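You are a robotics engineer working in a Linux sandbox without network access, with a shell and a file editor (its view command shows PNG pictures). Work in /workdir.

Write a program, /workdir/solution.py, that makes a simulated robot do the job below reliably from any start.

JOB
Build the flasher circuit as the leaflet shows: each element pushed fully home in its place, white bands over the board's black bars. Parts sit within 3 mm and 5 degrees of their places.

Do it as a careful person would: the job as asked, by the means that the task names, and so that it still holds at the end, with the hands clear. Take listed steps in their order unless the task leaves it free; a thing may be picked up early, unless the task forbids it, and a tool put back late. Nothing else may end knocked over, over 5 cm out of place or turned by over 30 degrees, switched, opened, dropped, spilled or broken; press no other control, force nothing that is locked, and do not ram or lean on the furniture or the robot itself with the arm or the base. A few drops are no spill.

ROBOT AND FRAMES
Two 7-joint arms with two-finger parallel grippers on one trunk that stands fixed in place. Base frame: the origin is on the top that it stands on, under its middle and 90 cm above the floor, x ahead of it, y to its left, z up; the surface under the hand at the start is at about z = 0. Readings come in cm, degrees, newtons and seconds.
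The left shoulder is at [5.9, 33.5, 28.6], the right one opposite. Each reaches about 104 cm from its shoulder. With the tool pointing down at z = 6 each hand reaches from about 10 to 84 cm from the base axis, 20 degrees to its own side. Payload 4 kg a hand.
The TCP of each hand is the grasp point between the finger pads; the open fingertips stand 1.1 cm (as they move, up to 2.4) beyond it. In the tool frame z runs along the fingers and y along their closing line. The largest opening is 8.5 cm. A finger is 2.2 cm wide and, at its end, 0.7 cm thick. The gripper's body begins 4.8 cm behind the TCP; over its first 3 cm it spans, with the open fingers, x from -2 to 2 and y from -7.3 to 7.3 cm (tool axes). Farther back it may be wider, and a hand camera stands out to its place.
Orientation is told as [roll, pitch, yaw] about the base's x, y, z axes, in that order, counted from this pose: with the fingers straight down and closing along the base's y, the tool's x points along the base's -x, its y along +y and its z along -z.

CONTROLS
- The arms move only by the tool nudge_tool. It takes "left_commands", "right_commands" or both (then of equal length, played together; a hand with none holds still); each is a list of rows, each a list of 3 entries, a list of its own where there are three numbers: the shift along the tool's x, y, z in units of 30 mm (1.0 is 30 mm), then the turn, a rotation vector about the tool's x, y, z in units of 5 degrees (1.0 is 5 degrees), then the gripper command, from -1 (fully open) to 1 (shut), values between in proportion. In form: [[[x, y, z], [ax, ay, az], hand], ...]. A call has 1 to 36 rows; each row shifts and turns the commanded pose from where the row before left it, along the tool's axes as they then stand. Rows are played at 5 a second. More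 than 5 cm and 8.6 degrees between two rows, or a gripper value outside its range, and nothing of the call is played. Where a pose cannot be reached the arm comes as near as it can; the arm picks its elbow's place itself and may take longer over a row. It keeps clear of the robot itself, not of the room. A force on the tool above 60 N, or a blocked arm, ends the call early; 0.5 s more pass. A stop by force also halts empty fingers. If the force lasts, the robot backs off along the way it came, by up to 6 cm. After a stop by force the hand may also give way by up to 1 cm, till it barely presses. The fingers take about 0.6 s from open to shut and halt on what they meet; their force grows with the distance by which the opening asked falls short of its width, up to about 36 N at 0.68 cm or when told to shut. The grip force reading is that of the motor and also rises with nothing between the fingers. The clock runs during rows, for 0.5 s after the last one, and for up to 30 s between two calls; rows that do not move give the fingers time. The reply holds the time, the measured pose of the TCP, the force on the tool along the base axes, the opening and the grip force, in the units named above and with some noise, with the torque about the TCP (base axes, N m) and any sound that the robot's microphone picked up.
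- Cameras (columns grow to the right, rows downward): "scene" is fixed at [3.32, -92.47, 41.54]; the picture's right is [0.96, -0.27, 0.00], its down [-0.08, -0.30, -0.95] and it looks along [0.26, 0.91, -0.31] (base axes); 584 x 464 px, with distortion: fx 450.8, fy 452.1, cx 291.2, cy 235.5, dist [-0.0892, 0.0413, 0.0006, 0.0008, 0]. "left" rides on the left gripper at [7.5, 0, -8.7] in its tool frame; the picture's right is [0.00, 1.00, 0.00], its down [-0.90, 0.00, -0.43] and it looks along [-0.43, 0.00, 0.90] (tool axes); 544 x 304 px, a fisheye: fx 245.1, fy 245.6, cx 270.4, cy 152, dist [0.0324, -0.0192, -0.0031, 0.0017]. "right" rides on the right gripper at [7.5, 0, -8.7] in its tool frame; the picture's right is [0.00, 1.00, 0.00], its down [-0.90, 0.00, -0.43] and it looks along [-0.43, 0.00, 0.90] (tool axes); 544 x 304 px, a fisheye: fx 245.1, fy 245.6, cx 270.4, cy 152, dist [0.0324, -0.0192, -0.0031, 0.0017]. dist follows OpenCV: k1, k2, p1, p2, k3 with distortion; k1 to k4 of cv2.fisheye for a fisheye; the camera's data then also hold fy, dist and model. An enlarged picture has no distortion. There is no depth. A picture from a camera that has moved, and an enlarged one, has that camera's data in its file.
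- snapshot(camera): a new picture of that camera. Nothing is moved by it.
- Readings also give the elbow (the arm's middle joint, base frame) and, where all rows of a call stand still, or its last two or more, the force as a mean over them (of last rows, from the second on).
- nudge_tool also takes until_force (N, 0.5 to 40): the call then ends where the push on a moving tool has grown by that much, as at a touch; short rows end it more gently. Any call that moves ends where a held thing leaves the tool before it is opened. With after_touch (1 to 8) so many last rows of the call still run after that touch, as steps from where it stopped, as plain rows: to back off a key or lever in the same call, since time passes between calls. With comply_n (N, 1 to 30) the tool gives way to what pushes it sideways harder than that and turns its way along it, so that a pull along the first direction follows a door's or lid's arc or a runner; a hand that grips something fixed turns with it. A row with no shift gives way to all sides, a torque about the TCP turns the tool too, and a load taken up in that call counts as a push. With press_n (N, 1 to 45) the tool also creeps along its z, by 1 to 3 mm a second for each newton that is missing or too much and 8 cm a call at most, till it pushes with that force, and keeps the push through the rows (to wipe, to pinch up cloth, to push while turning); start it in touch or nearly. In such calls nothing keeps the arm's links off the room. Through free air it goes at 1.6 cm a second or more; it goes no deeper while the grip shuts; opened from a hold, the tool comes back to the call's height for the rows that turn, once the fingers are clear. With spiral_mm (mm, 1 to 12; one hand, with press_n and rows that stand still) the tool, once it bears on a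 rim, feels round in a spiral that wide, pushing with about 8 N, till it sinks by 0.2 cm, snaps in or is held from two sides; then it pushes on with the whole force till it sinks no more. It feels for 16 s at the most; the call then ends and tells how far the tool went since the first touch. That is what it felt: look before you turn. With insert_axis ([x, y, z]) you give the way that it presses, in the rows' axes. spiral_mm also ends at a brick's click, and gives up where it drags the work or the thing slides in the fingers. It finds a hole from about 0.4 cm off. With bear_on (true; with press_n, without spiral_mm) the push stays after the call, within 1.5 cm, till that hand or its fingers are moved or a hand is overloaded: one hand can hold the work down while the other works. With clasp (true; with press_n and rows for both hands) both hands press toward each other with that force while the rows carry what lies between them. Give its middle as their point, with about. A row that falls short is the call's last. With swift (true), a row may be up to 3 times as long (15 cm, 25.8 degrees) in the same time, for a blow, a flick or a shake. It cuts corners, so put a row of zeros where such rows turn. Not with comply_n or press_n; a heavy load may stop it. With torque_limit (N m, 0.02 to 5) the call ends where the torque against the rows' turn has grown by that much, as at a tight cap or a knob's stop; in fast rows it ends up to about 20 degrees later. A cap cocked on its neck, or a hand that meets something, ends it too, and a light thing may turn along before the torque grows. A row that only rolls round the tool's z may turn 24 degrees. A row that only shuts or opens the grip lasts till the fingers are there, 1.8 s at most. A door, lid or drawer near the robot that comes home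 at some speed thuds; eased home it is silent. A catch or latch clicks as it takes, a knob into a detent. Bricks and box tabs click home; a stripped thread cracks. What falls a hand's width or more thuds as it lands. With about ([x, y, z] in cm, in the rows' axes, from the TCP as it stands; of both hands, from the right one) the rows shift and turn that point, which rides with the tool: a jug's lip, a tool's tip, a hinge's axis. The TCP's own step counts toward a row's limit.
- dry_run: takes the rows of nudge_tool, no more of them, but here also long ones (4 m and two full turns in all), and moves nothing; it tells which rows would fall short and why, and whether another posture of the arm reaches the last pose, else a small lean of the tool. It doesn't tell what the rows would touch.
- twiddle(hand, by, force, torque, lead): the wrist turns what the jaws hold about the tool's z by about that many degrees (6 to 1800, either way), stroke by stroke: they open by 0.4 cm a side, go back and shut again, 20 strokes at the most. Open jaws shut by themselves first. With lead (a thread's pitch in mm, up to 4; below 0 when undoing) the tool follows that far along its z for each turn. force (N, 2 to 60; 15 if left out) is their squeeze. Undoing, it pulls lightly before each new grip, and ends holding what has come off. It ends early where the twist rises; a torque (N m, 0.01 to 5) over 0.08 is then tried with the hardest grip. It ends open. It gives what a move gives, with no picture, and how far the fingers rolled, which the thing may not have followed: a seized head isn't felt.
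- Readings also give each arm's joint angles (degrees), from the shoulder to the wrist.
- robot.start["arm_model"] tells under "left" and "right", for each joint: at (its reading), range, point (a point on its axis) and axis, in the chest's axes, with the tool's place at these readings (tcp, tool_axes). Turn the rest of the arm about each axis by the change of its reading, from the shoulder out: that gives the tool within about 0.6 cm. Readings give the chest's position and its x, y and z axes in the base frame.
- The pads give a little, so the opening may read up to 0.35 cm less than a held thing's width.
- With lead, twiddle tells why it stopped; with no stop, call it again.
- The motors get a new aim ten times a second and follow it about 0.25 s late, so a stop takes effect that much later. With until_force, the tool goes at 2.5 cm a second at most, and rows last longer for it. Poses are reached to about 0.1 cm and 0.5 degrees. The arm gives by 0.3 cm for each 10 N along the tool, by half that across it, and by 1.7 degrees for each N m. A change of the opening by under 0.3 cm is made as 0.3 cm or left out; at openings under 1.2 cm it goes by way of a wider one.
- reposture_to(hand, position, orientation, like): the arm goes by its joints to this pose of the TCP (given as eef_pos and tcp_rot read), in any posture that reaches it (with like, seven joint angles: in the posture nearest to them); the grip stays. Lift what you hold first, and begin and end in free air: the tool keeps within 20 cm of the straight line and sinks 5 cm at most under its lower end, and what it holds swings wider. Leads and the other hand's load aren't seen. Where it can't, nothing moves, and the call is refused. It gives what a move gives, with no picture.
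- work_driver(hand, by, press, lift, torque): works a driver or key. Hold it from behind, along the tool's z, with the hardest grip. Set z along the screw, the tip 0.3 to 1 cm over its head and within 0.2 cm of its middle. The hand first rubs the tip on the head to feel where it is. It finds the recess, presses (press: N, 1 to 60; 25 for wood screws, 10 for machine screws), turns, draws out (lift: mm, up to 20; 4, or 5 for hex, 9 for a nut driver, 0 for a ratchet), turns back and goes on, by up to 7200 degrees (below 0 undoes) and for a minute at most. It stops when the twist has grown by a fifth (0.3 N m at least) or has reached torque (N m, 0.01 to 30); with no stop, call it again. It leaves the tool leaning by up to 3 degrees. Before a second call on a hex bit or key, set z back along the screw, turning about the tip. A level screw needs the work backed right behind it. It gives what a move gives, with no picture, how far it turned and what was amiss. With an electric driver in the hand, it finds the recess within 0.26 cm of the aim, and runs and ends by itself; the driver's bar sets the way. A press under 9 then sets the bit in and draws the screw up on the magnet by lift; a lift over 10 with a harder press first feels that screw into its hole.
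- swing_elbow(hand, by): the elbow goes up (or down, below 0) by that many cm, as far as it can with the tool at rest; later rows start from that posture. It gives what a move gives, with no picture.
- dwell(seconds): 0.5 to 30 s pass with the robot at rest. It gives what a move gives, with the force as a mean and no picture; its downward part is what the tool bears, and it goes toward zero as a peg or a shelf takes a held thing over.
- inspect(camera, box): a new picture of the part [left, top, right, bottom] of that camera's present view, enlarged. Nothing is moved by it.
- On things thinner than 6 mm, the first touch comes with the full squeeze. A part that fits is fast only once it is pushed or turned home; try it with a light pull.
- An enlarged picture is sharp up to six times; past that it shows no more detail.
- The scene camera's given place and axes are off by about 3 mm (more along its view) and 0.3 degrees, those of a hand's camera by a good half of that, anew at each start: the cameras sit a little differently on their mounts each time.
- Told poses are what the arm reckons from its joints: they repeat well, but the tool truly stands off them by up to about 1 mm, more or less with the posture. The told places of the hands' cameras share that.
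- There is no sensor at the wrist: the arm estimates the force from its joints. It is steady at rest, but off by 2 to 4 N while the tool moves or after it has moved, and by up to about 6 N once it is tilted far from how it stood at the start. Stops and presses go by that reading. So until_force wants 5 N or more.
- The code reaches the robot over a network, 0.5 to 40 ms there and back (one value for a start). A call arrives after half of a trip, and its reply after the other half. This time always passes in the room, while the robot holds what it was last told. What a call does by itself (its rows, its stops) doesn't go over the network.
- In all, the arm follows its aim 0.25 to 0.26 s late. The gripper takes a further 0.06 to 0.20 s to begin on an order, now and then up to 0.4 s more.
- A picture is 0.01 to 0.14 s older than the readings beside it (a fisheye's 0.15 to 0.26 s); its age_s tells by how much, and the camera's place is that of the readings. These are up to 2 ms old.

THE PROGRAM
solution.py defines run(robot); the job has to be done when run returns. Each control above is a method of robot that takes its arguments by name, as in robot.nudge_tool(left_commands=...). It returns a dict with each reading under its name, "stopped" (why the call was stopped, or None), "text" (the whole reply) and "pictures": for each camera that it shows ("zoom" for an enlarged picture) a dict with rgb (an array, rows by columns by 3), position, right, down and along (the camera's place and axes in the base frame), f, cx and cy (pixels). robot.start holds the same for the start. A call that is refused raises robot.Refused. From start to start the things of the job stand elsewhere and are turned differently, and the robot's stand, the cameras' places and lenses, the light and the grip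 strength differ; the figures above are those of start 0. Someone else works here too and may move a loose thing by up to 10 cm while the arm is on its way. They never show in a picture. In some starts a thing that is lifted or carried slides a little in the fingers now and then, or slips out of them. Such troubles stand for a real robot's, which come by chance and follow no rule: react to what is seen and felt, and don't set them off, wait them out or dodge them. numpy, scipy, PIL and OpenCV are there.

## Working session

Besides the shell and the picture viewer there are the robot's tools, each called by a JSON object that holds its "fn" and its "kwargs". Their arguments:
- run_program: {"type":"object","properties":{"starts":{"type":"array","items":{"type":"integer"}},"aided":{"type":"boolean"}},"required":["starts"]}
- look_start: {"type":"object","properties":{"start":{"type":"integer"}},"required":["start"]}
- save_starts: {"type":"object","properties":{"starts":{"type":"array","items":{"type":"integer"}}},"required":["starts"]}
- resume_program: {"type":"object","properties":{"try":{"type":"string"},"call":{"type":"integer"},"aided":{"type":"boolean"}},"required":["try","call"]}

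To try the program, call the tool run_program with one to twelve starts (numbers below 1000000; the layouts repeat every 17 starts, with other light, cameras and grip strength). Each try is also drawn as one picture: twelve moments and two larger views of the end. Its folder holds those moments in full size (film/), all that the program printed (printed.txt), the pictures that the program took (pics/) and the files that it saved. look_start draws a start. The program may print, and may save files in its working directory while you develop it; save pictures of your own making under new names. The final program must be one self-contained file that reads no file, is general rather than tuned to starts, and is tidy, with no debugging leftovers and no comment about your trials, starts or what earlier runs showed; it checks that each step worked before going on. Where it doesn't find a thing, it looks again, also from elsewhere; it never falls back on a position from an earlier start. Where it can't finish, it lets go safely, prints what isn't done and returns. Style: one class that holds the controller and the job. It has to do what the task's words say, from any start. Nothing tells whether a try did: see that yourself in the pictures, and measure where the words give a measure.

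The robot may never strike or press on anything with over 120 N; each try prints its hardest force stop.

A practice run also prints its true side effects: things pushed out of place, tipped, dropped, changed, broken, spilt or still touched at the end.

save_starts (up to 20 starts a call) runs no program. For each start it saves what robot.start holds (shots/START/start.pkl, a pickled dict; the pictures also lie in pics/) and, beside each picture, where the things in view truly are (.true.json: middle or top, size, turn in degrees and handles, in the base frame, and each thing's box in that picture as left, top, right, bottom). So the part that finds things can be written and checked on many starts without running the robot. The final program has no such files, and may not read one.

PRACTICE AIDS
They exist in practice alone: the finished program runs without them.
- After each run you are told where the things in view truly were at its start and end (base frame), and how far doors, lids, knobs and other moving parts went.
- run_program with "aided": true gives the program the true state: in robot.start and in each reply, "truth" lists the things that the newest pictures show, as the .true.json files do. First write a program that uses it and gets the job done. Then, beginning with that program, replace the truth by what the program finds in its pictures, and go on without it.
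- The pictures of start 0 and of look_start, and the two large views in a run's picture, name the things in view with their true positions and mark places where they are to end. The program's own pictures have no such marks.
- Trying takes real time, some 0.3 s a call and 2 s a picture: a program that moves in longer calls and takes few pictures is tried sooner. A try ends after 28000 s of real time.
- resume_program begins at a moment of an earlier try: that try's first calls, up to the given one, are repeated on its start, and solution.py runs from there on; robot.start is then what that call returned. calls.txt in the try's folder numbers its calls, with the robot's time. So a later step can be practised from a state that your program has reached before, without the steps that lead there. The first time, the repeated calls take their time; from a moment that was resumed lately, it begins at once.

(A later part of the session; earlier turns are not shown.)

```bash
cd /workdir/dev && cat p6_grasp.py
```

```text
    # ---- picking up ----

    def hold(self, kind, spin):
        """The tool's pose in an element's frame when the fingers hold it from above, ready to plug it in."""
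        half = HALF[kind]
        return turn(z=spin) @ shift(z=0.7 - half[2] + 0.15 * half[2] + self.tip(2 * half[1])) @ pose_of(DOWN)

    def raw_grasps(self, part):
        """Ways to set the fingers round an element, whatever stands near it: tool poses, openings and uses.

        An element that is taken by its faces from its top can be plugged in, one that is taken by its ends can
        be passed to the other hand, and any other must first be put down where there is room.
        """
        half, grasps = HALF[part.kind], []
        slews = [(0, 0), (0, 0.25), (0, -0.25), (0, 0.5), (0, -0.5), (0.26, 0), (-0.26, 0), (0.5, 0), (-0.5, 0)]
        margins = [(0.7, 0.7), (0.35, 0.35), (0.18, 0.8), (0.8, 0.18)]
        table = itertools.product(np.radians([0, 15, -15, 30, -30, 45, -45]), slews, (2.3, 1.65, 1.4, 1.1, 0.8),
                                  (0, 0.5, -0.5, 1.0, -1.0), margins)
        pitch, roll, yaw, depth, offset, near, far = np.array([(a, *b, c, d, *e) for a, b, c, d, e in table]).T
        outline = np.vstack([carry(*[pose, corners_of(size)]) for pose, size in self.part_boxes(part.kind, np.eye(4))])
        pad = np.mgrid[-0.96:0.96:8j, 0:1, -3.5:-0.1:12j].reshape(3, -1).T
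        for family, axes in enumerate(CUBE_TURNS):
            if (part.pose[2, :3] @ axes[:, 2]) > -0.3 or axes[:, 1].sum() < 0:
                continue
            extent, closing = np.abs(axes.T) @ half, np.abs(axes[:, 1]).argmax()
            tips = shift(offset, 0, depth - extent[2]) @ turn(y=pitch)
            touching = (np.abs(carry(tips, pad)) <= extent + (0, 1, 0)).all(-1).mean(1) * 8.2
            tips = pose_of(axes) @ tips @ turn(x=roll, z=yaw)
            across = carry(inverse(tips), outline)[..., 1]
            low, high = across.min(1) - near, across.max(1) + far
            width = 2 * extent[1] + PIN_LENGTH * (closing == 2)
            tools = part.pose @ tips @ shift(0, (low + high) / 2, -self.tip(width))
            lean = np.arccos(np.clip(-tools[:, 2, 2], -1, 1))
            square = (roll == 0) & (yaw == 0) & (touching > 1.7)
            towards_top = (np.swapaxes(axes @ turn(y=pitch)[:, :3, :3], 1, 2) @ UP)[:, 2]
            plug = square & (towards_top < -0.99) & (extent[1] == half[1]) & (closing < 2) & (np.abs(offset) < 0.6)
            plug &= (depth > 1.0) & (depth < 2 * half[2] - 0.45)
            handing = square & (np.abs(towards_top - 0.25) < 0.52) & (extent[1] == half[0]) & (np.abs(offset) < 0.6)
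            cost = np.where(plug, 0.0, np.where(handing, 1.0, 4.0)) + 0.6 * np.maximum(3.3 - touching, 0) + lean ** 2
            cost += 1.2 * np.abs(pitch) + 4 * np.abs(roll) + 3 * np.abs(yaw) + 0.7 * np.abs(offset)
            cost += 1.2 * (0.7 - np.minimum(near, far)) + 1.0 * (closing == 2)
            for miss in self.misses:
                apart = length(tools[:, :3, 3] - miss[:3, 3]) / 0.8
                cost += 2.5 * np.exp(-apart ** 2 - (1 - (tools[:, :3, 1] @ miss[:3, 1]) ** 2) / 0.06)
            usable = (touching > 0.9) & (lean < 1.0) & (high - low < 8.0) & ((closing < 2) | (depth > 1.0))
            grasps += [Record(cost=cost[i], tool=tools[i], opening=high[i] - low[i], width=width,
                              family=(family, pitch[i]), use="plug" if plug[i] else "pass" if handing[i] else "move")
                       for i in np.nonzero(usable)[0]]
        return sorted(grasps, key=lambda grasp: grasp.cost)

    def grasps(self, part):
        """The grasps for which the fingers have room, the best first."""
        boxes = self.obstacles(part.pose[:3, 3], 7.5, part)
        ready, corners = [], np.array(list(itertools.product((-1.1, 1.1), (-0.7, 0.7), (0.0,))))
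        for grasp in self.raw_grasps(part):
            while ready and ready[0].cost <= grasp.cost:
                yield ready.pop(0)
            shut = corners + np.sign(corners) * (0, grasp.width / 2, 0) + UP * self.tip(grasp.width)
            if distance_to(boxes, carry(grasp.tool, shut)).min() > 0.0 and carry(grasp.tool, shut)[:, 2].min() > 0.2:
                clear = self.hand_clearance(grasp.tool, grasp.opening, boxes[1:], fingers_only=True)
                if clear > 0.08:
                    grasp.cost += 12 * max(0.45 - clear, 0) ** 1.5
                    bisect.insort(ready, grasp, key=lambda entry: entry.cost)
        yield from ready

    def plan_grasp(self, part, pluggers):
        """The best grasp that a hand can reach, with the hand and the posture from which it comes down.

        A grasp that would leave the element in none of the hands that can plug it in only serves to move it.
        """
        boxes, plans, tried = self.obstacles(part.pose[:3, 3], 25, part), [], set()
        for grasp in self.grasps(part):
            if plans and grasp.cost > min(plan.cost for plan in plans) - 0.2:
                break
            for hand, spin in itertools.product(HANDS, (0, np.pi)):
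                tool = grasp.tool @ turn(z=spin)
                hover = tool @ shift(z=-HOVER)
                body = carry(tool, self.hand_points(grasp.opening))[self.hand_points(grasp.opening)[:, 2] < -2.0]
                if (hand, spin, grasp.family) in tried or distance_to(boxes, body).min() < 0.5:
                    continue
                tried.add((hand, spin, grasp.family))
                postures = self.postures(hand, hover, between(hover, tool, 2.0), count=12)
                if len(postures):
                    awkward = grasp.use == "plug" and hand not in pluggers or grasp.use == "pass" and not (
                        OTHER[hand] in pluggers and self.receptions(part.kind, part.pose, tool, grasp.width, 0.4))
                    cost = grasp.cost + 0.4 * self.strain(hand, postures[:1])[0] + 3.0 * awkward
                    plans.append(Record(hand=hand, tool=tool, hover=hover, postures=postures, cost=cost,
                                        width=grasp.width, opening=grasp.opening, use="move" if awkward else grasp.use))
        return min(plans, key=lambda plan: plan.cost, default=None)

    def approach(self, plan, point):
        """Brings a hand over an element by way of a look from the side, and gives the pictures."""
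        hand, views = plan.hand, []
        self.park(OTHER[hand])
        self.set_gap(hand, plan.opening)
        asides = plan.hover @ pose_of(position=[(-3, 9, 0), (-3, -9, 0), (-8, 0, -1), (2, 8, -4), (2, -8, -4)])
        for aside in sorted(asides, key=lambda aside: length(aside[:2, 3] - self.spot(0, 0)[:2])):
            way = np.vstack([between(aside, plan.hover), between(plan.hover, plan.tool, 2.0)])
            if self.travel(hand, aside, way):
                views.append(self.picture(hand, point, 5.5))
                break
        there = self.line(hand, plan.hover, rest=2) if views else self.travel(hand, plan.hover, postures=plan.postures)
        return views + [self.picture(hand, point, 5.5)] if there else []

    def refresh(self, part, views):
        """Brings what is known of a loose element up to date. Tells whether it is still the same one.

        A faint likeness is enough where it bears out what was plainly seen before.
        """
        seen = self.identify(part.kind, views, part.pose[:3, 3], part)
        same = seen is not None and seen.kind == part.kind
        if same and seen.merit > 0.38 and part.merit > 0.62 and length(seen.pose[:3, 3] - part.pose[:3, 3]) < 0.4:
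            seen.merit = max(seen.merit, part.merit)
        if seen is None or seen.merit < 0.58:
            self.phantoms.append(part.pose[:3, 3])
            self.search(part.pose[:3, 3])
            return False
        if seen.top_sure < 0.15 < part.top_sure and same:
            twins = seen.pose @ self.twins(part.kind)
            seen.pose = twins[angle_of(inverse(part.pose) @ twins).argmin()]
        vars(part).update(vars(seen))
        return same

    def pick(self, part, pluggers):
        """Looks closely at a loose element and lifts it. Gives the plan that it was taken by, or None."""
        plan = self.plan_grasp(part, pluggers)
        if plan is None or plan.cost > HARD:
            if not self.refresh(part, self.look_round(part.pose[:3, 3], 21.0, 6.0)):
                return None
            self.clear_hands()
            plan = self.plan_grasp(part, pluggers)
            if (plan is None or plan.cost > HARD) and self.drag(part):
                return None
        for _ in range(3):
            if plan is None:
                return None
            views = self.approach(plan, part.pose[:3, 3])
            if not views:
                self.misses.append(plan.tool)
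                return None
            if not self.refresh(part, views):
                return None
            before, plan = plan, self.plan_grasp(part, pluggers)
            if plan is not None and plan.hand == before.hand:
                change = inverse(before.hover) @ plan.hover
                way = np.vstack([between(before.hover, plan.hover), between(plan.hover, plan.tool, 2.0)])
                if length(change[:3, 3]) < 4 and angle_of(change) < 0.6:
                    if self.can_go_on(plan.hand, self.joints(plan.hand), way)[0]:
                        return plan if self.grab(part, plan) else None
        return None

    def grab(self, part, plan):
        """Goes down round an element, shuts the fingers and lifts it. Tells whether it came along."""
        hand = plan.hand
        self.set_gap(hand, plan.opening)
        self.play(hand, [plan.hover, plan.tool @ shift(z=-4)], rest=1)
        self.settle(hand, plan.tool @ shift(z=-4), within=0.08, rounds=1)
        if self.line(hand, self.aim[hand] @ shift(z=4), step=0.5, until_force=TOUCH):
            self.set_gap(hand, 0)
            askew = plan.use == "move" and 1.2 < self.gap(hand) < plan.opening - 0.1
            self.take_on(hand, part, part.pose, self.gap(hand) if askew else plan.width)
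            if self.holding(hand):
                self.line(hand, shift(z=3) @ self.aim[hand], step=0.6, until_force=30)
                self.line(hand, shift(z=HOVER) @ plan.tool, step=2.0)
                return self.holding(hand)
            self.held[hand] = None
            self.parts.append(part)
            self.set_gap(hand, max(plan.opening, self.gap(hand) + 0.5))
        print("The %s hand missed the %s and tries again." % (hand, part.kind))
        self.misses.append(plan.tool)
        self.line(hand, plan.hover, step=2.0)
        return False

    def take_on(self, hand, part, pose, width):
        """Notes that a hand has shut on an element, which the pads have squared up and centred."""
        in_hand, closing = inverse(self.tool(hand)) @ pose, np.array([0.0, 1.0, 0.0])
        axis = in_hand[:3, np.abs(in_hand[1, :3]).argmax()]
        part.in_hand, part.width = aligned(in_hand, axis * np.sign(axis[1]), closing), width
        part.in_hand[1, 3] = PIN_LENGTH / 2 * part.in_hand[1, 2]
        self.held[hand] = part
        self.parts = [other for other in self.parts if other is not part]

    def borne_out(self, patch, kind, pose, covers):
        """How well one patch shows an element's body and pins in a pose, given that its camera may be a little off."""
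        pose, merit = self.polish([patch], kind, pose, (0.13, 0.13, 0.13, 0, 0, 0), rounds=6, count=50, trust=0.005)
        return merit + 0.4 * self.pins_seen([patch], kind, pose, covers)

    def gauge(self, hand, views):
        """Finds from pictures how an element sits in the fingers. Tells whether it could.

        One view only trims what is known; two also show whether the element has slid or tilted between the pads.
        """
        part, tool = self.held[hand], self.tool(hand)
        pose, covers = tool @ part.in_hand, [(tool @ box, half) for box, half in self.hand_boxes(self.gap(hand))[:8]]
        probes = carry(pose, corners_of(HALF[part.kind] - 0.2))
        patches = self.patches(views, part.kind, pose[:3, 3], covers, detail=32.0, probes=probes)
        if not patches:
            return False
        fits = [self.polish(patches, part.kind, pose, (0.12, 0.04, 0.12, 0.003, 0.02, 0.003), tool,
                            trust=0.004 if len(patches) > 1 else 0.015)]
        if len(patches) > 1:
            for slid in tool @ turn(y=np.linspace(-0.4, 0.4, 5)) @ part.in_hand:
                slid, _ = self.polish(patches, part.kind, slid, (0.45, 0.04, 0.45, 0.003, 0.08, 0.003), tool)
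                fits.append(self.polish(patches, part.kind, slid, (0.1, 0.04, 0.1, 0.003, 0.02, 0.003), tool))
            ranks = [np.mean([self.borne_out(patch, part.kind, fit, covers) for patch in patches]) for fit, _ in fits]
            ranks[0] += 0.04
            found, part.merit = fits[np.argmax(ranks)]
        else:
            (found, part.merit), part.top_sure = fits[0], 0.5
        if part.merit > 0.3:
            part.in_hand = inverse(tool) @ self.orient(patches, part, found, covers)
        return part.merit > 0.3

    # ---- putting down ----

    def crowding(self, points, without=None):
        """How hard it is to get at things in some points: close to others, near tall ones or out of easy reach."""
        cost = np.maximum(6.5 - distance_to(self.obstacles(without=without)[1:], points), 0)
        cost += 0.2 * np.maximum(13 - distance_to(self.tall_things(), points + 8 * UP), 0)
        return cost + 0.1 * np.maximum(length(points - (36, 0, 1)) - 22, 0)

    def free_spots(self, near):
        """Points of the table with room all round them: first those that are near, roomy and easy for both arms."""
        points = carry(self.board, np.mgrid[-24:25:2.0, -36:46:2.0, 1 - BOARD[2]:2 - BOARD[2]].reshape(3, -1).T)
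        points = points[(points[:, 0] > 14) & (points[:, 0] < 60)]
        cost = self.crowding(points) + 0.02 * length(points - near)
        for miss in self.misses:
            cost += np.exp(-(length((points - miss[:3, 3])[:, :2]) / 5) ** 2)
        spots = []
        for point in points[np.argsort(cost)]:
            if all(length(point - spot) > 6 for spot in spots) and len(spots) < 12:
                spots.append(point)
        return spots

    def put_down(self, hand):
        """Lays what a hand holds on a free part of the table, as level as the hand can bring it."""
        part, options = self.held[hand], []
        level = [np.array([0, side, 0]) for side in (-1, 1)]
        if part.kind == "transistor":
            level += [np.array([side, 0, 0]) for side in (-1, 1)] + [UP]
        upright = aligned(self.aim[hand], self.aim[hand][:3, 2], -UP)
        for axis in level:
            rising = (upright @ part.in_hand)[:3, :3] @ axis
            lean = np.arccos(np.clip(rising[2], -1, 1))
            tilt = unit(np.cross(rising, UP)) * (lean if lean < 0.9 else 0.7)
            options.append((turn(*tilt) @ pose_of(upright[:3, :3]), 0.3 * axis[2] - lean))
        points = np.vstack([carry(pose, corners_of(half)) for pose, half in self.part_boxes(part.kind, part.in_hand)])
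        for attitude in (best_of(options)[0], pose_of(upright[:3, :3])):
            lowest = carry(attitude, np.vstack([points, self.hand_points(self.gap(hand))]))[:, 2].min()
            spots = self.free_spots(self.aim[hand][:3, 3])
            for spot, spin in itertools.product(spots, (0, 0.8, -0.8, 1.6, -1.6, np.pi)):
                if self.gap(hand) < 0.25:
                    return
                part.width, goal = self.gap(hand), shift(spot[0], spot[1], -lowest) @ turn(z=spin) @ attitude
                above = shift(z=6.5) @ goal
                if self.hand_clearance(goal, part.width + 1.4, self.obstacles(spot, 25)[1:]) > 1.0:
                    if self.travel(hand, above, between(above, goal, 2.0)):
                        self.line(hand, shift(z=3.0) @ goal)
                        self.line(hand, shift(z=-0.3) @ goal, step=0.3, until_force=6)
                        return

    def let_go(self, hand):
        """Opens a hand, draws it back and looks for the element that was in it, further and further afield."""
        part, self.held[hand] = self.held[hand], None
        point = (self.tool(hand) @ part.in_hand)[:3, 3]
        if self.gap(hand) < 0.25:
            print("The %s slipped out of the %s hand and is looked for." % (part.kind, hand))
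        self.set_gap(hand, min(8.5, self.gap(hand) + 1.4))
        if point[2] < 7:
            self.line(hand, self.aim[hand] @ shift(z=-HOVER), step=2.0)
        self.set_gap(hand, 8.5)
        self.search(point)
        if self.missing(part.kind):
            self.search(point, 20.0)
        if self.missing(part.kind):
            self.look_over()

    def get_rid(self, hand):
        """Frees a hand, whether the element is still in it or has slipped out."""
        if self.held[hand] is not None and self.gap(hand) > 0.25:
            self.put_down(hand)
        if self.held[hand] is not None and (self.gap(hand) < 0.25 or self.tool(hand)[2, 3] < 8):
            self.let_go(hand)

    # ---- sliding out of corners ----

    def slides(self, part):
        """The shifts along which an element is free to slide toward more room, the best first."""
        centre, grid = part.pose[:3, 3], np.mgrid[-1:1:3j, -1:1:3j, -1:1:3j].reshape(3, -1).T
        outline = np.vstack([carry(pose, grid * half) for pose, half in self.part_boxes(part.kind, part.pose)])
        boxes = [box for box in self.obstacles(centre, 16, part)
                 if carry(box[0], corners_of(box[1]))[:, 2].max() > outline[:, 2].min() + 0.5]
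        moves = np.array([[far * np.cos(angle), far * np.sin(angle), 0]
                          for far in (3.0, 5.5, 8.0, 11.0) for angle in np.arange(24) * np.pi / 12])
        clear = distance_to(boxes, outline + np.linspace(0, 1, 12)[:, None, None, None] * moves[:, None]).min(-1)
        free = (clear > np.minimum(clear[0], 0.4) - 0.2).all(0) & (centre[0] + moves[:, 0] > min(centre[0], 10))
        gain = self.crowding(centre[None], part) - self.crowding(centre + moves, part) - 0.04 * length(moves)
        return [moves[index] for index in np.argsort(-gain) if free[index] and gain[index] > 0.1]

    def plan_drags(self, part):
        """Ways to slide an element under the shut fingertips: the hand, its pose at the touch and the shift."""
        top = part.pose[:3, 3] + UP * (HALF[part.kind] / np.maximum(np.abs(part.pose[2, :3]), 1e-6)).min()
        points, boxes, touches = self.hand_points(0), self.obstacles(top, 35, part), []
        for lean, bearing, spin in itertools.product((0, 0.3, 0.55, 0.8, 1.0), range(12), range(4)):
            attitude = turn(z=bearing * np.pi / 6) @ turn(y=lean) @ turn(z=spin * np.pi / 2) @ pose_of(DOWN)
            outside = carry(attitude, points)
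            touch = shift(*top - outside[outside[:, 2] < outside[:, 2].min() + 0.05].mean(0)) @ attitude
            clear = distance_to(boxes, carry(touch, points))
            clear = min(3 * clear.min(), clear[points[:, 2] < -2].min())
            if clear > 0.7 and (lean > 0 or spin == 0):
                touches.append((lean - 0.3 * min(clear, 2.5), touch))
        touches.sort(key=lambda option: option[0])
        for move in self.slides(part)[:8]:
            for _, touch in touches[:40]:
                hover, path = touch @ shift(z=-HOVER), between(touch, shift(*move) @ touch, 1.5)
                if distance_to(boxes, carry(np.vstack([path, between(touch, hover, 2.0)]), points)).min() > 0.2:
                    for hand in sorted(HANDS, key=lambda hand: -SIDE[hand] * top[1]):
                        way = np.vstack([between(hover, touch, 2.0), path])
                        postures = self.postures(hand, hover, way, count=12)
                        if len(postures):
                            yield Record(hand=hand, tool=touch, hover=hover, way=way, postures=postures, move=move)

    def drag(self, part):
        """Slides an element that the fingers can't get round into the open. Tells whether it was tried."""
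        for plan in itertools.islice(self.plan_drags(part), 3):
            hand = plan.hand
            self.set_gap(hand, 0)
            if self.travel(hand, plan.hover, plan.way, plan.postures):
                self.line(hand, plan.tool @ shift(z=-2.5), step=2.0, rest=1)
                self.settle(hand, plan.tool @ shift(z=-2.5), within=0.08, rounds=1)
                if self.line(hand, self.aim[hand] @ shift(z=2.0), step=0.5, until_force=TOUCH):
                    if not self.line(hand, shift(z=-1.3) @ self.aim[hand], step=0.15, until_force=5):
                        start = shift(z=-0.25) @ self.tool(hand)
                        self.play(hand, [start], rest=1)
                        self.line(hand, shift(*plan.move) @ start, step=0.4, until_force=20)
                self.line(hand, shift(z=1.0) @ self.aim[hand])
                self.line(hand, self.aim[hand] @ shift(z=-HOVER), step=2.0)
                self.set_gap(hand, 8.5)
                self.search(part.pose[:3, 3] + plan.move / 2, 11.0)
                return True
        return False

    # ---- passing from hand to hand ----

    def offers(self, giver):
        """Tool poses that hold an element's top out to the other hand, with each hand leaning to its own side."""
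        in_hand = self.held[giver].in_hand
        across, down = unit(in_hand[2, :3] + UP), unit(in_hand[2, :3] - UP)
        own = np.column_stack([np.cross(across, down), across, down])
        goal = np.array([[SIDE[giver], 0, 0], [0, -SIDE[giver], 0], [0, 0, -1.0]])
        for x, z, spin in ((32, 13, 0), (36, 17, 0), (34, 20, 0.35), (34, 20, -0.35), (40, 24, 0)):
            yield shift(x, 0, z) @ turn(z=spin) @ pose_of(goal @ own.T) @ inverse(in_hand)

    def receptions(self, kind, pose, tool, gap, margin=0.2):
        """The tool poses in which a hand can take an element without touching the hand that has it."""
        boxes = [(tool @ box, half) for box, half in self.hand_boxes(gap)]
        goals = [pose @ self.hold(kind, spin) for spin in np.arange(0, 4, 1 if kind == "transistor" else 2) * np.pi / 2]
        return [goal for goal in goals if self.hand_clearance(goal, 2 * HALF[kind][1] + 1.6, boxes) > margin]

    def takings(self, giver):
        part, tool = self.held[giver], self.tool(giver)
        return self.receptions(part.kind, tool @ part.in_hand, tool, self.gap(giver))

    def meet(self, giver):
        """Brings both hands to the middle, the empty one a little way off the element's top."""
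        taker = OTHER[giver]
        self.set_gap(taker, 2 * HALF[self.held[giver].kind][1] + 1.6)
        for offer in self.offers(giver):
            self.park(taker)
            if self.travel(giver, offer, between(offer, offer @ shift(z=-HOVER), 2.0)):
                options = []
                for goal in self.takings(giver):
                    hover = goal @ shift(z=-HOVER)
                    postures = self.postures(taker, hover, between(hover, goal, 2.0))
                    if len(postures):
                        options.append((self.strain(taker, postures[:1])[0], hover, goal, postures))
                for _, hover, goal, postures in sorted(options, key=lambda option: option[0]):
                    if self.travel(taker, hover, between(hover, goal, 2.0), postures):
                        return self.holding(giver)
            if not self.holding(giver):
                break
        return False

    def hand_over(self, giver):
        """Passes an element to the other hand, which takes it by its faces. Tells whether that hand has it."""
        part, taker = self.held[giver], OTHER[giver]
        for _ in range(3):
            if not self.meet(giver):
                return False
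            point = (self.tool(giver) @ part.in_hand)[:3, 3]
            if not self.gauge(giver, [self.picture(hand, point, 4.2) for hand in HANDS]):
                return False
            goals = [goal for goal in self.takings(giver) if angle_of(inverse(self.aim[taker]) @ goal) < 0.5]
            if goals and self.holding(giver):
                break
        else:
            return False
        goal = goals[0]
        self.play(taker, [goal @ shift(z=-HOVER), goal @ shift(z=-3)], rest=1)
        self.settle(taker, goal @ shift(z=-3), within=0.08, rounds=1)
        if self.line(taker, self.aim[taker] @ shift(z=3), step=0.5, until_force=TOUCH) and self.holding(giver):
            pose, width = self.tool(giver) @ part.in_hand, 2 * HALF[part.kind][1]
            self.set_gap(taker, 0)
            if -0.55 < self.gap(taker) - width < 0.3:
                self.held[giver] = None
                self.set_gap(giver, part.width + 1.6)
                self.take_on(taker, part, pose, width)
                self.line(giver, self.aim[giver] @ shift(z=-HOVER), step=2.0)
                self.park(giver)
                return True
            self.set_gap(taker, max(width, self.gap(taker)) + 1.6)
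        self.line(taker, goal @ shift(z=-HOVER), step=2.0)
        return False
```

```bash
cd /workdir/dev && cat p7_job.py; cat p0_head.py
```

```text
    # ---- plugging in ----

    def seats(self, place):
        """The poses in which an element may sit home in a place."""
        seat = self.board @ place.frame @ shift(z=HALF[place.kind][2] + SOCKET_RIM)
        return [seat] if place.kind in KEYED else [seat, seat @ turn(z=np.pi)]

    def ways_in(self, hand, place, in_hand, back=(-2.0, 0, 0)):
        """How a hand can bring an element to its seats: the goal, a pose above it, the way down and postures."""
        options = []
        for seat in self.seats(place):
            goal = seat @ inverse(in_hand)
            hover = shift(z=6.2) @ goal @ shift(*back)
            way = np.vstack([between(hover, shift(z=5.5) @ goal), between(shift(z=5.5) @ goal, goal, 2.0)])
            postures = self.postures(hand, hover, way)
            if len(postures):
                options.append((goal, hover, way, postures))
        return sorted(options, key=lambda option: self.strain(hand, option[3][:1])[0])

    def pluggers(self, place):
        """The hands that can reach a place with an element."""
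        in_hand = inverse(self.hold(place.kind, 0))
        return [hand for hand in HANDS if self.ways_in(hand, place, in_hand)] or HANDS

    def hover_over(self, hand, place, back):
        """Carries an element to above its place, drawn back so that the camera sees the sockets."""
        part = self.held[hand]
        for goal, *route in self.ways_in(hand, place, part.in_hand, back):
            roomy = self.hand_clearance(shift(z=0.3) @ goal, part.width + 0.4, self.obstacles(goal[:3, 3], 25)) > 0
            if roomy and self.travel(hand, *route):
                return True
        return False

    def socket_error(self, view, place):
        """How far from where they are expected a picture shows the marks at a place; None if it shows none."""
        marks = self.marks()
        marks, pixels = self.centre_marks(view, self.board, marks[length(marks - place.frame[:3, 3]) < 7])
        if not len(marks):
            return None
        errors = self.ground(view, pixels, BOARD[2]) - carry(self.board, marks)
        weights = 1 / (1 + length(marks - place.frame[:3, 3]) ** 2 / 4)
        weights /= 1 + (length(errors - errors[weights.argmax()]) / 0.1) ** 2
        return weights @ errors / weights.sum()

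    def side_view(self, hand, point):
        """A picture of what a hand holds, taken by the other hand from low down and as nearly face on as it can."""
        other, views = OTHER[hand], []
        ways = [np.array([np.sin(bearing), SIDE[other] * np.cos(bearing), np.tan(rise)]) * np.cos(rise)
                for bearing, rise in ((0, 0.45), (0.6, 0.45), (-0.6, 0.45), (0, 0.75), (0.9, 0.6), (-0.9, 0.5))]
        for way in sorted(ways, key=lambda way: -abs(way @ self.aim[hand][:3, 1])):
            views = views or self.look(other, point + 28 * way, point, radius=4.2)
        self.park(other)
        return views

    def line_up(self, hand, place, attempt):
        """Measures the element in the fingers and the sockets under it. Gives the tool's pose for it to be home."""
        part, goal, careful = self.held[hand], None, attempt > 0 or place.tricky
        for back in np.roll([(-2.0, 0, 0), (-3.0, 2.0, 0), (-3.0, -2.0, 0), (-0.5, 0, 0)], -attempt, axis=0):
            if not self.hover_over(hand, place, back):
                goal = None
                continue
            point = (self.tool(hand) @ part.in_hand)[:3, 3]
            views = self.side_view(hand, point) if careful else []
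            views.append(self.picture(hand, point + 0.3 * (self.seats(place)[0][:3, 3] - point), 5.4))
            seen, error = self.gauge(hand, views), self.socket_error(views[-1], place)
            if not seen or part.merit < FAIR.get(part.kind, 0.6) and not careful:
                careful = True
            elif error is not None:
                goals = [shift(*error) @ seat @ inverse(part.in_hand) for seat in self.seats(place)]
                goal = next((goal for goal in goals if angle_of(inverse(self.aim[hand]) @ goal) < 0.4), None)
                if goal is not None and part.turn_sure > 0.3 and angle_of(inverse(self.aim[hand]) @ goal) < 0.15:
                    break
        return goal

    def press(self, hand, force, **options):
        """Presses straight down with a force, which leaves the aim below the tool by what the arm gives."""
        self.play(hand, [], rest=8, press_n=force, insert_axis=(-self.tool(hand)[2, :3]).tolist(), **options)
        self.aim[hand] = shift(z=0.0 if self.state["stopped"] else -GIVE * force) @ self.tool(hand)

    def feel_in(self, hand, goal):
        """Lowers the pins gently, and feels round if they bear on the board. Tells whether they are in."""
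        self.play(hand, [shift(z=5.5) @ goal, shift(z=4.5) @ goal])
        if not self.line(hand, shift(z=PIN_LENGTH + 0.7) @ goal, step=0.5, until_force=TOUCH, rest=1):
            return False
        self.settle(hand, shift(z=PIN_LENGTH + 0.7) @ goal, rounds=2)
        self.line(hand, shift(z=-1.55) @ self.aim[hand], step=0.2, until_force=TOUCH)
        pins = self.held[hand].in_hand @ shift(z=-HALF[self.held[hand].kind][2] - PIN_LENGTH)
        touched = (self.tool(hand) @ pins)[:3, 3]
        for force, feeling in ((EASE, {}), (12, {"spiral_mm": 4})):
            if not self.holding(hand):
                break
            self.press(hand, force, **feeling)
            went = (self.tool(hand) @ pins)[:3, 3] - touched
            if self.tool(hand)[2, 3] - goal[2, 3] < 0.9 or went[2] < -0.55:
                return self.holding(hand) and length(went[:2]) < 0.5
        return False

    def straighten(self, hand):
        """Sets an element upright about its pins, where feeling for the sockets has left it leaning."""
        part = self.held[hand]
        pins = part.in_hand @ shift(z=-HALF[part.kind][2] - 0.7 * PIN_LENGTH)
        pose = self.aim[hand] @ pins
        if pose[2, 2] < np.cos(0.02):
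            self.play(hand, [aligned(pose, pose[:3, 2], UP) @ inverse(pins)], rest=1)

    def push(self, hand, snaps):
        """Pushes an element home, harder if it hasn't snapped since an earlier count. Tells whether it has."""
        for force in PUSHES:
            self.press(hand, force)
            if self.snaps > snaps:
                break
        return self.snaps > snaps

    def plug_in(self, hand, place):
        """Sets the pins into their sockets and pushes. Tells whether the element went in."""
        for attempt in range(3):
            goal, snaps = self.line_up(hand, place, attempt), self.snaps
            if goal is None or not self.holding(hand):
                return False
            if self.feel_in(hand, goal):
                self.straighten(hand)
                self.held[hand].snapped, self.held[hand].pressed = self.push(hand, snaps), False
                self.leave(hand, place)
                return True
            self.line(hand, shift(z=goal[2, 3] + 5.5 - self.aim[hand][2, 3]) @ self.aim[hand], step=1.5)
        return False

    def leave(self, hand, place):
        """Lets go of an element that sits in its sockets and rises clear of it."""
        part, pose = self.held[hand], self.tool(hand) @ self.held[hand].in_hand
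        part.pose = min(self.seats(place), key=lambda seat: angle_of(inverse(pose) @ seat))
        self.held[hand], part.seated, place.part = None, True, part
        self.parts.append(part)
        self.set_gap(hand, part.width + 0.6)
        self.line(hand, shift(z=3.7) @ self.tool(hand), step=2.0)
        self.set_gap(hand, 6.0)
        self.line(hand, shift(z=4.5) @ self.aim[hand], rest=2)

    def judge(self, place, views):
        """What pictures tell of an element in its place: "home", "high", "turned" or "gone"."""
        part, seat = place.part, place.part.pose
        errors = [error for error in (self.socket_error(view, place) for view in views) if error is not None]
        seat = shift(*np.median(errors, 0)) @ seat if errors else seat
        covers = [box for box in self.obstacles(seat[:3, 3], 15, part)[1:] if distance_to([box], seat[:3, 3]) > 0.3]
        patches = self.patches(views, part.kind, seat[:3, 3], covers, detail=28.0)
        if not patches:
            return "home" if part.snapped else "high"
        pose, part.merit = self.polish(patches, part.kind, shift(z=0.3) @ seat, (0.04, 0.04, 0.4, 0.01, 0.01, 0.01))
        part.height = pose[2, 3] - seat[2, 3]
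        if part.merit < (0.45 if len(patches) > 1 else 0.6):
            return "gone"
        if angle_of(inverse(pose) @ self.orient(patches, part, pose, covers)) > 1 and part.kind in KEYED:
            return "turned"
        allowed = 0.4 if part.pressed or len(patches) < 2 else 0.22
        return "home" if part.snapped and part.height < allowed else "high"

    def press_home(self, place):
        """Presses on the top of an element with the shut fingertips."""
        part, options = place.part, []
        top = part.pose @ shift(0.5 * ("lamp" in part.kind), 0, HALF[part.kind][2] + self.tip(0))
        for hand in HANDS:
            self.park(hand)
        for hand, spin in itertools.product(HANDS, np.arange(4) * np.pi / 2):
            goal = top @ turn(z=spin) @ pose_of(DOWN)
            postures = self.postures(hand, shift(z=5) @ goal, between(shift(z=5) @ goal, goal, 2.0))
            if len(postures) and self.held[hand] is None:
                options.append((self.strain(hand, postures[:1])[0], hand, goal, postures))
        for _, hand, goal, postures in sorted(options, key=lambda option: option[0]):
            if self.travel(hand, shift(z=5) @ goal, postures=postures):
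                self.set_gap(hand, 0)
                if not self.line(hand, shift(z=-0.3) @ goal, step=0.3, until_force=TOUCH):
                    part.snapped, part.pressed = self.push(hand, self.snaps - part.snapped), True
                self.line(hand, shift(z=6.0) @ goal, step=2.0)
                self.set_gap(hand, 8.5)
                return

    def secure(self, place, views):
        """Checks an element in its place, presses it if it stands high and frees the place if it is wrong."""
        part, point = place.part, place.part.pose[:3, 3]
        verdict = self.judge(place, views)
        for presses_left in (2, 1, 0):
            if verdict != "home":
                verdict = self.judge(place, self.look_round(point, 21.0, 5.0))
            if verdict != "high" or not presses_left:
                break
            self.press_home(place)
        if verdict != "home":
            print("The %s is not home (%s) and is set anew." % (part.kind, verdict))
            place.part, place.tricky, part.seated = None, True, False
            self.search(point, 10.0)

    def check_board(self):
        """Looks at every element on the board once more."""
        for side in (-1, 1):
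            places = [place for place in self.places if place.part is not None and side * place.frame[1, 3] > 0]
            views = self.look_round(self.spot(0, 7.5 * side, BOARD[2]), 24.0, 12.0) if places else []
            for place in places:
                self.secure(place, views)

    # ---- the job ----

    def loose(self, kind):
        """The loose elements of a kind, those on the board and those that have given no trouble first."""
        def trouble(part):
            on_board = distance_to([self.board_box()], part.pose[None, :3, 3] - 2.5 * UP)[0] < 0 and part.merit > 0.62
            misses = sum(length(miss[:2, 3] - part.pose[:2, 3]) < 3 for miss in self.misses)
            return misses - 9 * on_board - 4 * part.merit

        return sorted((part for part in self.parts if part.kind == kind and not part.seated), key=trouble)

    def clear_hands(self):
        """Empties both hands and takes them out of the way."""
        for hand in HANDS:
            self.get_rid(hand)
        for hand in HANDS:
            self.park(hand)

    def fill(self, place):
        """One go at a place: picks an element, turns it upright if need be and plugs it in."""
        part = self.loose(place.kind)[0]
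        plan = self.pick(part, self.pluggers(place))
        if plan is None:
            return
        hand = OTHER[plan.hand] if plan.use == "pass" else plan.hand
        if plan.use == "move" or plan.use == "pass" and not self.hand_over(plan.hand):
            self.misses.append(plan.tool)
            self.park(OTHER[plan.hand])
        elif self.plug_in(hand, place):
            self.secure(place, [self.picture(hand, part.pose[:3, 3], 4.5)])
        elif self.holding(hand):
            print("The %s did not go in and is put down for another go." % part.kind)
            self.park(hand)
            self.follow_board(OTHER[hand])
            self.park(OTHER[hand])
            self.get_rid(hand)
            self.search(self.seats(place)[0][:3, 3], 8.0)

    def attempt(self, step, *arguments):
        """Carries out a step, and gives it up if the robot refuses one of its calls."""
        try:
            return step(*arguments)
        except self.robot.Refused as refusal:
            print("The robot refused a call:", refusal)
            self.aim = {hand: self.tool(hand) for hand in HANDS}
            return None

    def work_on(self, place):
        """Has several goes at a place. Looks over the table halfway, and when no element for it is known."""
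        looks = 0
        for go in range(GOES):
            if place.part is not None:
                return
            self.clear_hands()
            if self.loose(place.kind) and go != GOES // 2:
                self.fill(place)
            elif looks < 2:
                self.look_over()
                looks += 1

    def build(self):
        """Does the job, leaves the hands empty and clear, and prints what is left undone."""
        if not any(self.attempt(self.survey) for _ in range(2)):
            print("Not done: the board was not found, so nothing was built.")
            return
        for _ in range(ROUNDS):
            for place in self.places:
                self.attempt(self.work_on, place)
            self.attempt(self.clear_hands)
            self.attempt(self.check_board)
            if all(place.part is not None for place in self.places):
                break
        self.attempt(self.clear_hands)
        for place in self.places:
            if place.part is None:
                print("Not done: the %s at (%.1f, %.1f) on the board." % (place.kind, *place.frame[:2, 3]))
        for hand in HANDS:
            if self.holding(hand):
                print("The %s hand found no safe place to put down the %s." % (hand, self.held[hand].kind))
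"""Builds the flasher circuit on its plug-in board.

Lengths are in cm and angles in radians unless a name says otherwise. A pose is a 4 x 4 matrix in the base
frame. An element's own frame sits in the middle of its body: x along it, y across it, z from its pins to its
top. The board's frame sits in the middle of its top: x away from the reader, y to the reader's left.
"""
import bisect
import itertools
import warnings
from types import SimpleNamespace as Record

import cv2
import numpy as np
from scipy import ndimage
from scipy.optimize import least_squares
from scipy.spatial.transform import Rotation

HANDS = ("left", "right")
OTHER = {"left": "right", "right": "left"}
SIDE = {"left": 1, "right": -1}
DOWN = np.diag([-1.0, 1.0, -1.0])
UP = np.array([0.0, 0.0, 1.0])
CUBE_TURNS = Rotation.create_group("O").as_matrix().round()
CAMERA_AT = np.array([7.5, 0.0, -8.7])
CAMERA_LEAN = np.radians(25.5)
WIDE_BOXES = ([95, 0, 275, 180], [265, 0, 445, 180])
HOVER = 8.0  # how far from an element a hand begins to come straight at it
TOUCH, EASE, PUSHES = 8.0, 18.0, (33.0, 44.0)  # newtons: to feel, to ease pins in and to push them home
GIVE = 0.044  # cm by which the arm gives for each newton
ROUNDS, GOES = 3, 12  # rounds over all places, and goes at one place in each
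HARD = 8.0  # the cost of a grasp from which it is better to slide the element out first
FAIR = {"link": 0.38, "switch": 0.45}  # a fair agreement for elements that stand out little from the board

# The kit. Places are listed in the leaflet's order: kind, x, y and the turn of the element in degrees.
PLACES = [
    ("transistor", -5.0, 8.0, 0), ("transistor", -5.0, -12.2, 0),
    ("capacitor", -0.8, 2.9, 90), ("capacitor", -0.8, -9.1, 90),
    ("yellow resistor", 2.0, 7.05, 0), ("yellow resistor", 2.0, -13.15, 0),
    ("blue resistor", 6.4, -0.9, 0), ("blue resistor", 6.4, -5.3, 0),
    ("green lamp", 6.4, -13.15, 0), ("red lamp", 6.4, 7.05, 0),
    ("link", -4.2, -0.9, 0), ("link", -4.2, -5.3, 0), ("link", -8.8, 10.8, 90),
    ("switch", 6.4, 13.2, 0), ("diode", 2.0, 13.2, 0), ("fuse", -2.4, 13.2, 0),
]
KINDS = list(dict.fromkeys(place[0] for place in PLACES))
BANDED = ("capacitor", "green lamp", "red lamp", "diode")
KEYED = BANDED + ("transistor",)
SLABS = ("rack", "tray")
JUNCTIONS = [(9.18, 7.05), (9.18, -0.9), (9.18, -5.3), (-0.8, 7.05), (-0.8, -0.9), (-0.8, -5.3),
             (-0.8, -13.15), (-8.8, 7.05)]
BOARD = np.array([21.0, 31.0, 2.4])
HALF = {kind: np.array([1.8, 0.85, 1.25]) for kind in KINDS}
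HALF.update({"transistor": np.array([1.8, 1.8, 1.25]), "link": np.array([1.8, 0.85, 0.95])})
PINS = {kind: np.array([[0.95, 0.0], [-0.95, 0.0]]) for kind in KINDS}
PINS["transistor"] = np.array([[0.95, -0.95], [-0.95, -0.95], [0.0, 0.95]])
PIN_LENGTH, PIN_RADIUS, SOCKET_RADIUS, SOCKET_RIM, BEVEL = 1.5, 0.2, 0.25, 0.1, 0.1
BAND, BAR, RING = 0.55, 1.65, 1.22
SYMBOL = [((0, 0.42), (0, 1.65)), ((-0.65, 0.42), (0.65, 0.42)), ((0.3, 0.42), (0.95, -0.7)),
          ((-0.3, 0.42), (-0.95, -0.7)), ((0.95, -0.7), (1.55, -0.7)), ((-0.95, -0.7), (-1.55, -0.7))]
HALF.update({"rack": np.array([12.5, 4.8, 1.0]), "tray": np.array([14.0, 6.6, 0.35])})
LEAFLET, LEAFLET_LEAN = (19.5, 42.0, 32.0), np.radians(30)

# Colours beside the board's white, as logarithms: red over green, blue over green, brightness.
COLOURS = {
    "table": (0.09, -0.14, -0.41), "wood": (0.28, -0.44, -0.55), "link": (0.01, -0.02, 0.0),
    "switch": (-0.01, 0.04, -0.5), "transistor": (0.02, 0.02, -1.5), "capacitor": (-1.0, 0.0, -0.8),
    "yellow resistor": (0.2, -1.25, -0.55), "blue resistor": (-0.5, 0.58, -0.78), "fuse": (0.35, 0.64, -0.72),
    "green lamp": (-0.75, -0.62, -0.95), "red lamp": (1.15, -0.05, -0.98), "diode": (0.67, -0.9, -0.78),
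}
NAMES = list(COLOURS)
LOOK_ALIKE = (("link", "switch"), ("switch", "transistor"))


def pose_of(rotation=None, position=None):
    """A pose, or a stack of poses, from rotation matrices and positions."""
    rotation = np.eye(3) if rotation is None else np.asarray(rotation, float)
    position = np.zeros(3) if position is None else np.asarray(position, float)
    pose = np.zeros(np.broadcast_shapes(rotation.shape[:-2], position.shape[:-1]) + (4, 4))
    pose[..., :3, :3], pose[..., :3, 3], pose[..., 3, 3] = rotation, position, 1.0
    return pose


def shift(x=0.0, y=0.0, z=0.0):
    return pose_of(position=np.stack(np.broadcast_arrays(x, y, z), -1))


def turn(x=0.0, y=0.0, z=0.0):
    vector = np.stack(np.broadcast_arrays(x, y, z), -1).astype(float)
    return pose_of(Rotation.from_rotvec(vector.reshape(-1, 3)).as_matrix().reshape(vector.shape + (3,)))


def twist(vector):
    """The pose made of a shift and a rotation vector, six numbers along the last axis."""
    parts = np.moveaxis(np.asarray(vector, float), -1, 0)
    return shift(*parts[:3]) @ turn(*parts[3:6])


def inverse(pose):
    back = np.swapaxes(pose[..., :3, :3], -1, -2)
    return pose_of(back, -(back @ pose[..., :3, 3:])[..., 0])


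def carry(pose, points):
    """Points (n, 3) of the frame of each pose, told in the outer frame."""
    return points @ np.swapaxes(pose[..., :3, :3], -1, -2) + pose[..., None, :3, 3]


def angle_of(pose):
    return np.arccos(np.clip((np.trace(pose[..., :3, :3], axis1=-2, axis2=-1) - 1) / 2, -1, 1))


def length(vectors):
    return np.sqrt(np.einsum("...i,...i->...", vectors, vectors))


def unit(vectors):
    return vectors / np.maximum(length(vectors), 1e-9)[..., None]


def aligned(pose, direction, goal):
    """The pose turned about its own middle by the least that takes a direction to a goal."""
    axis = np.cross(direction, goal)
    spin = unit(axis) * np.arctan2(length(axis), direction @ goal)
    return pose_of(turn(*spin)[:3, :3] @ pose[:3, :3], pose[:3, 3])


def best_of(options):
    """Of pairs of a thing and its merit, the one with the highest merit."""
    return max(options, key=lambda option: option[1])


def between(start, goal, step=4.5, swing=np.radians(8)):
    """Evenly spaced poses on the straight way from start (left out) to goal."""
    move = goal[:3, 3] - start[:3, 3]
    spin = Rotation.from_matrix(start[:3, :3].T @ goal[:3, :3]).as_rotvec()
    count = max(1, int(np.ceil(max(length(move) / step, length(spin) / swing))))
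    share = np.arange(1, count + 1)[:, None] / count
    return pose_of(start[:3, :3] @ turn(*(share * spin).T)[:, :3, :3], start[:3, 3] + share * move)


def block(frame, low, high):
    """A box as (pose of its middle, half sizes), from two of its corners in a frame."""
    low, high = np.asarray(low, float), np.asarray(high, float)
    return frame @ shift(*(low + high) / 2), np.abs(high - low) / 2


def corners_of(half):
    return np.array(list(itertools.product((-1, 1), repeat=3))) * half


def distance_to(boxes, points):
    """Signed distance from each point to the nearest of the boxes."""
    nearest = np.full(points.shape[:-1], 99.0)
    for pose, half in boxes:
        over = np.abs((points - pose[:3, 3]) @ pose[:3, :3]) - half
        worst = np.maximum(np.maximum(over[..., 0], over[..., 1]), over[..., 2])
        nearest = np.minimum(nearest, length(np.maximum(over, 0)) + np.minimum(worst, 0))
    return nearest


def hidden_by(boxes, eye, points):
    """Whether a box stands between the eye and each point."""
    hidden = np.zeros(points.shape[:-1], bool)
    for pose, half in boxes:
        start = (eye - pose[:3, 3]) @ pose[:3, :3]
        way = (points - eye) @ pose[:3, :3] + 1e-9
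        middle, spread = -start / way, np.abs(half / way)
        enter, leave = (middle - spread).max(-1), (middle + spread).min(-1)
        hidden |= (enter < leave) & (enter < 1) & (leave > 0)
    return hidden


def sample(image, pixels):
    """Bilinear values of an image at pixel places of any shape."""
    flat = pixels.reshape(-1, 2).astype(np.float32)
    padded = np.concatenate([flat, np.zeros((-len(flat) % 512 or 512, 2), np.float32)]).reshape(-1, 512, 2)
    values = cv2.remap(image, padded, None, cv2.INTER_LINEAR, borderMode=cv2.BORDER_REPLICATE)
    return values.reshape((-1,) + image.shape[2:])[:len(flat)].reshape(pixels.shape[:-1] + image.shape[2:])


class Flasher:
    """The controller of both arms and the job that they do."""

    def __init__(self, robot):
        self.robot = robot
        self.state = robot.start
        self.random = np.random.default_rng(0)
        self.arm = {hand: self.read_arm(hand) for hand in HANDS}
        self.aim = {hand: self.tool(hand) for hand in HANDS}
        self.grip = {hand: -1.0 for hand in HANDS}
        self.held = {hand: None for hand in HANDS}
        self.mount = {hand: np.zeros(7) for hand in HANDS}
        self.white = {hand: np.zeros(3, np.float32) for hand in HANDS}
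        self.colours = dict(COLOURS)
        self.snaps = 0
        self.board = None
        self.fixtures = None
        self.slabs = []
        self.parts = []
        self.misses = []
        self.phantoms = []
        self.outlines = {}
        self.places = [Record(kind=kind, frame=shift(x, y) @ turn(z=np.radians(spin)), part=None, tricky=False)
                       for kind, x, y, spin in PLACES]
        middles, radii = self.spheres("left", self.joints("left"))
        self.wall = max(46.0, (middles[0, :, 1] + radii).max() - 1.0)
```

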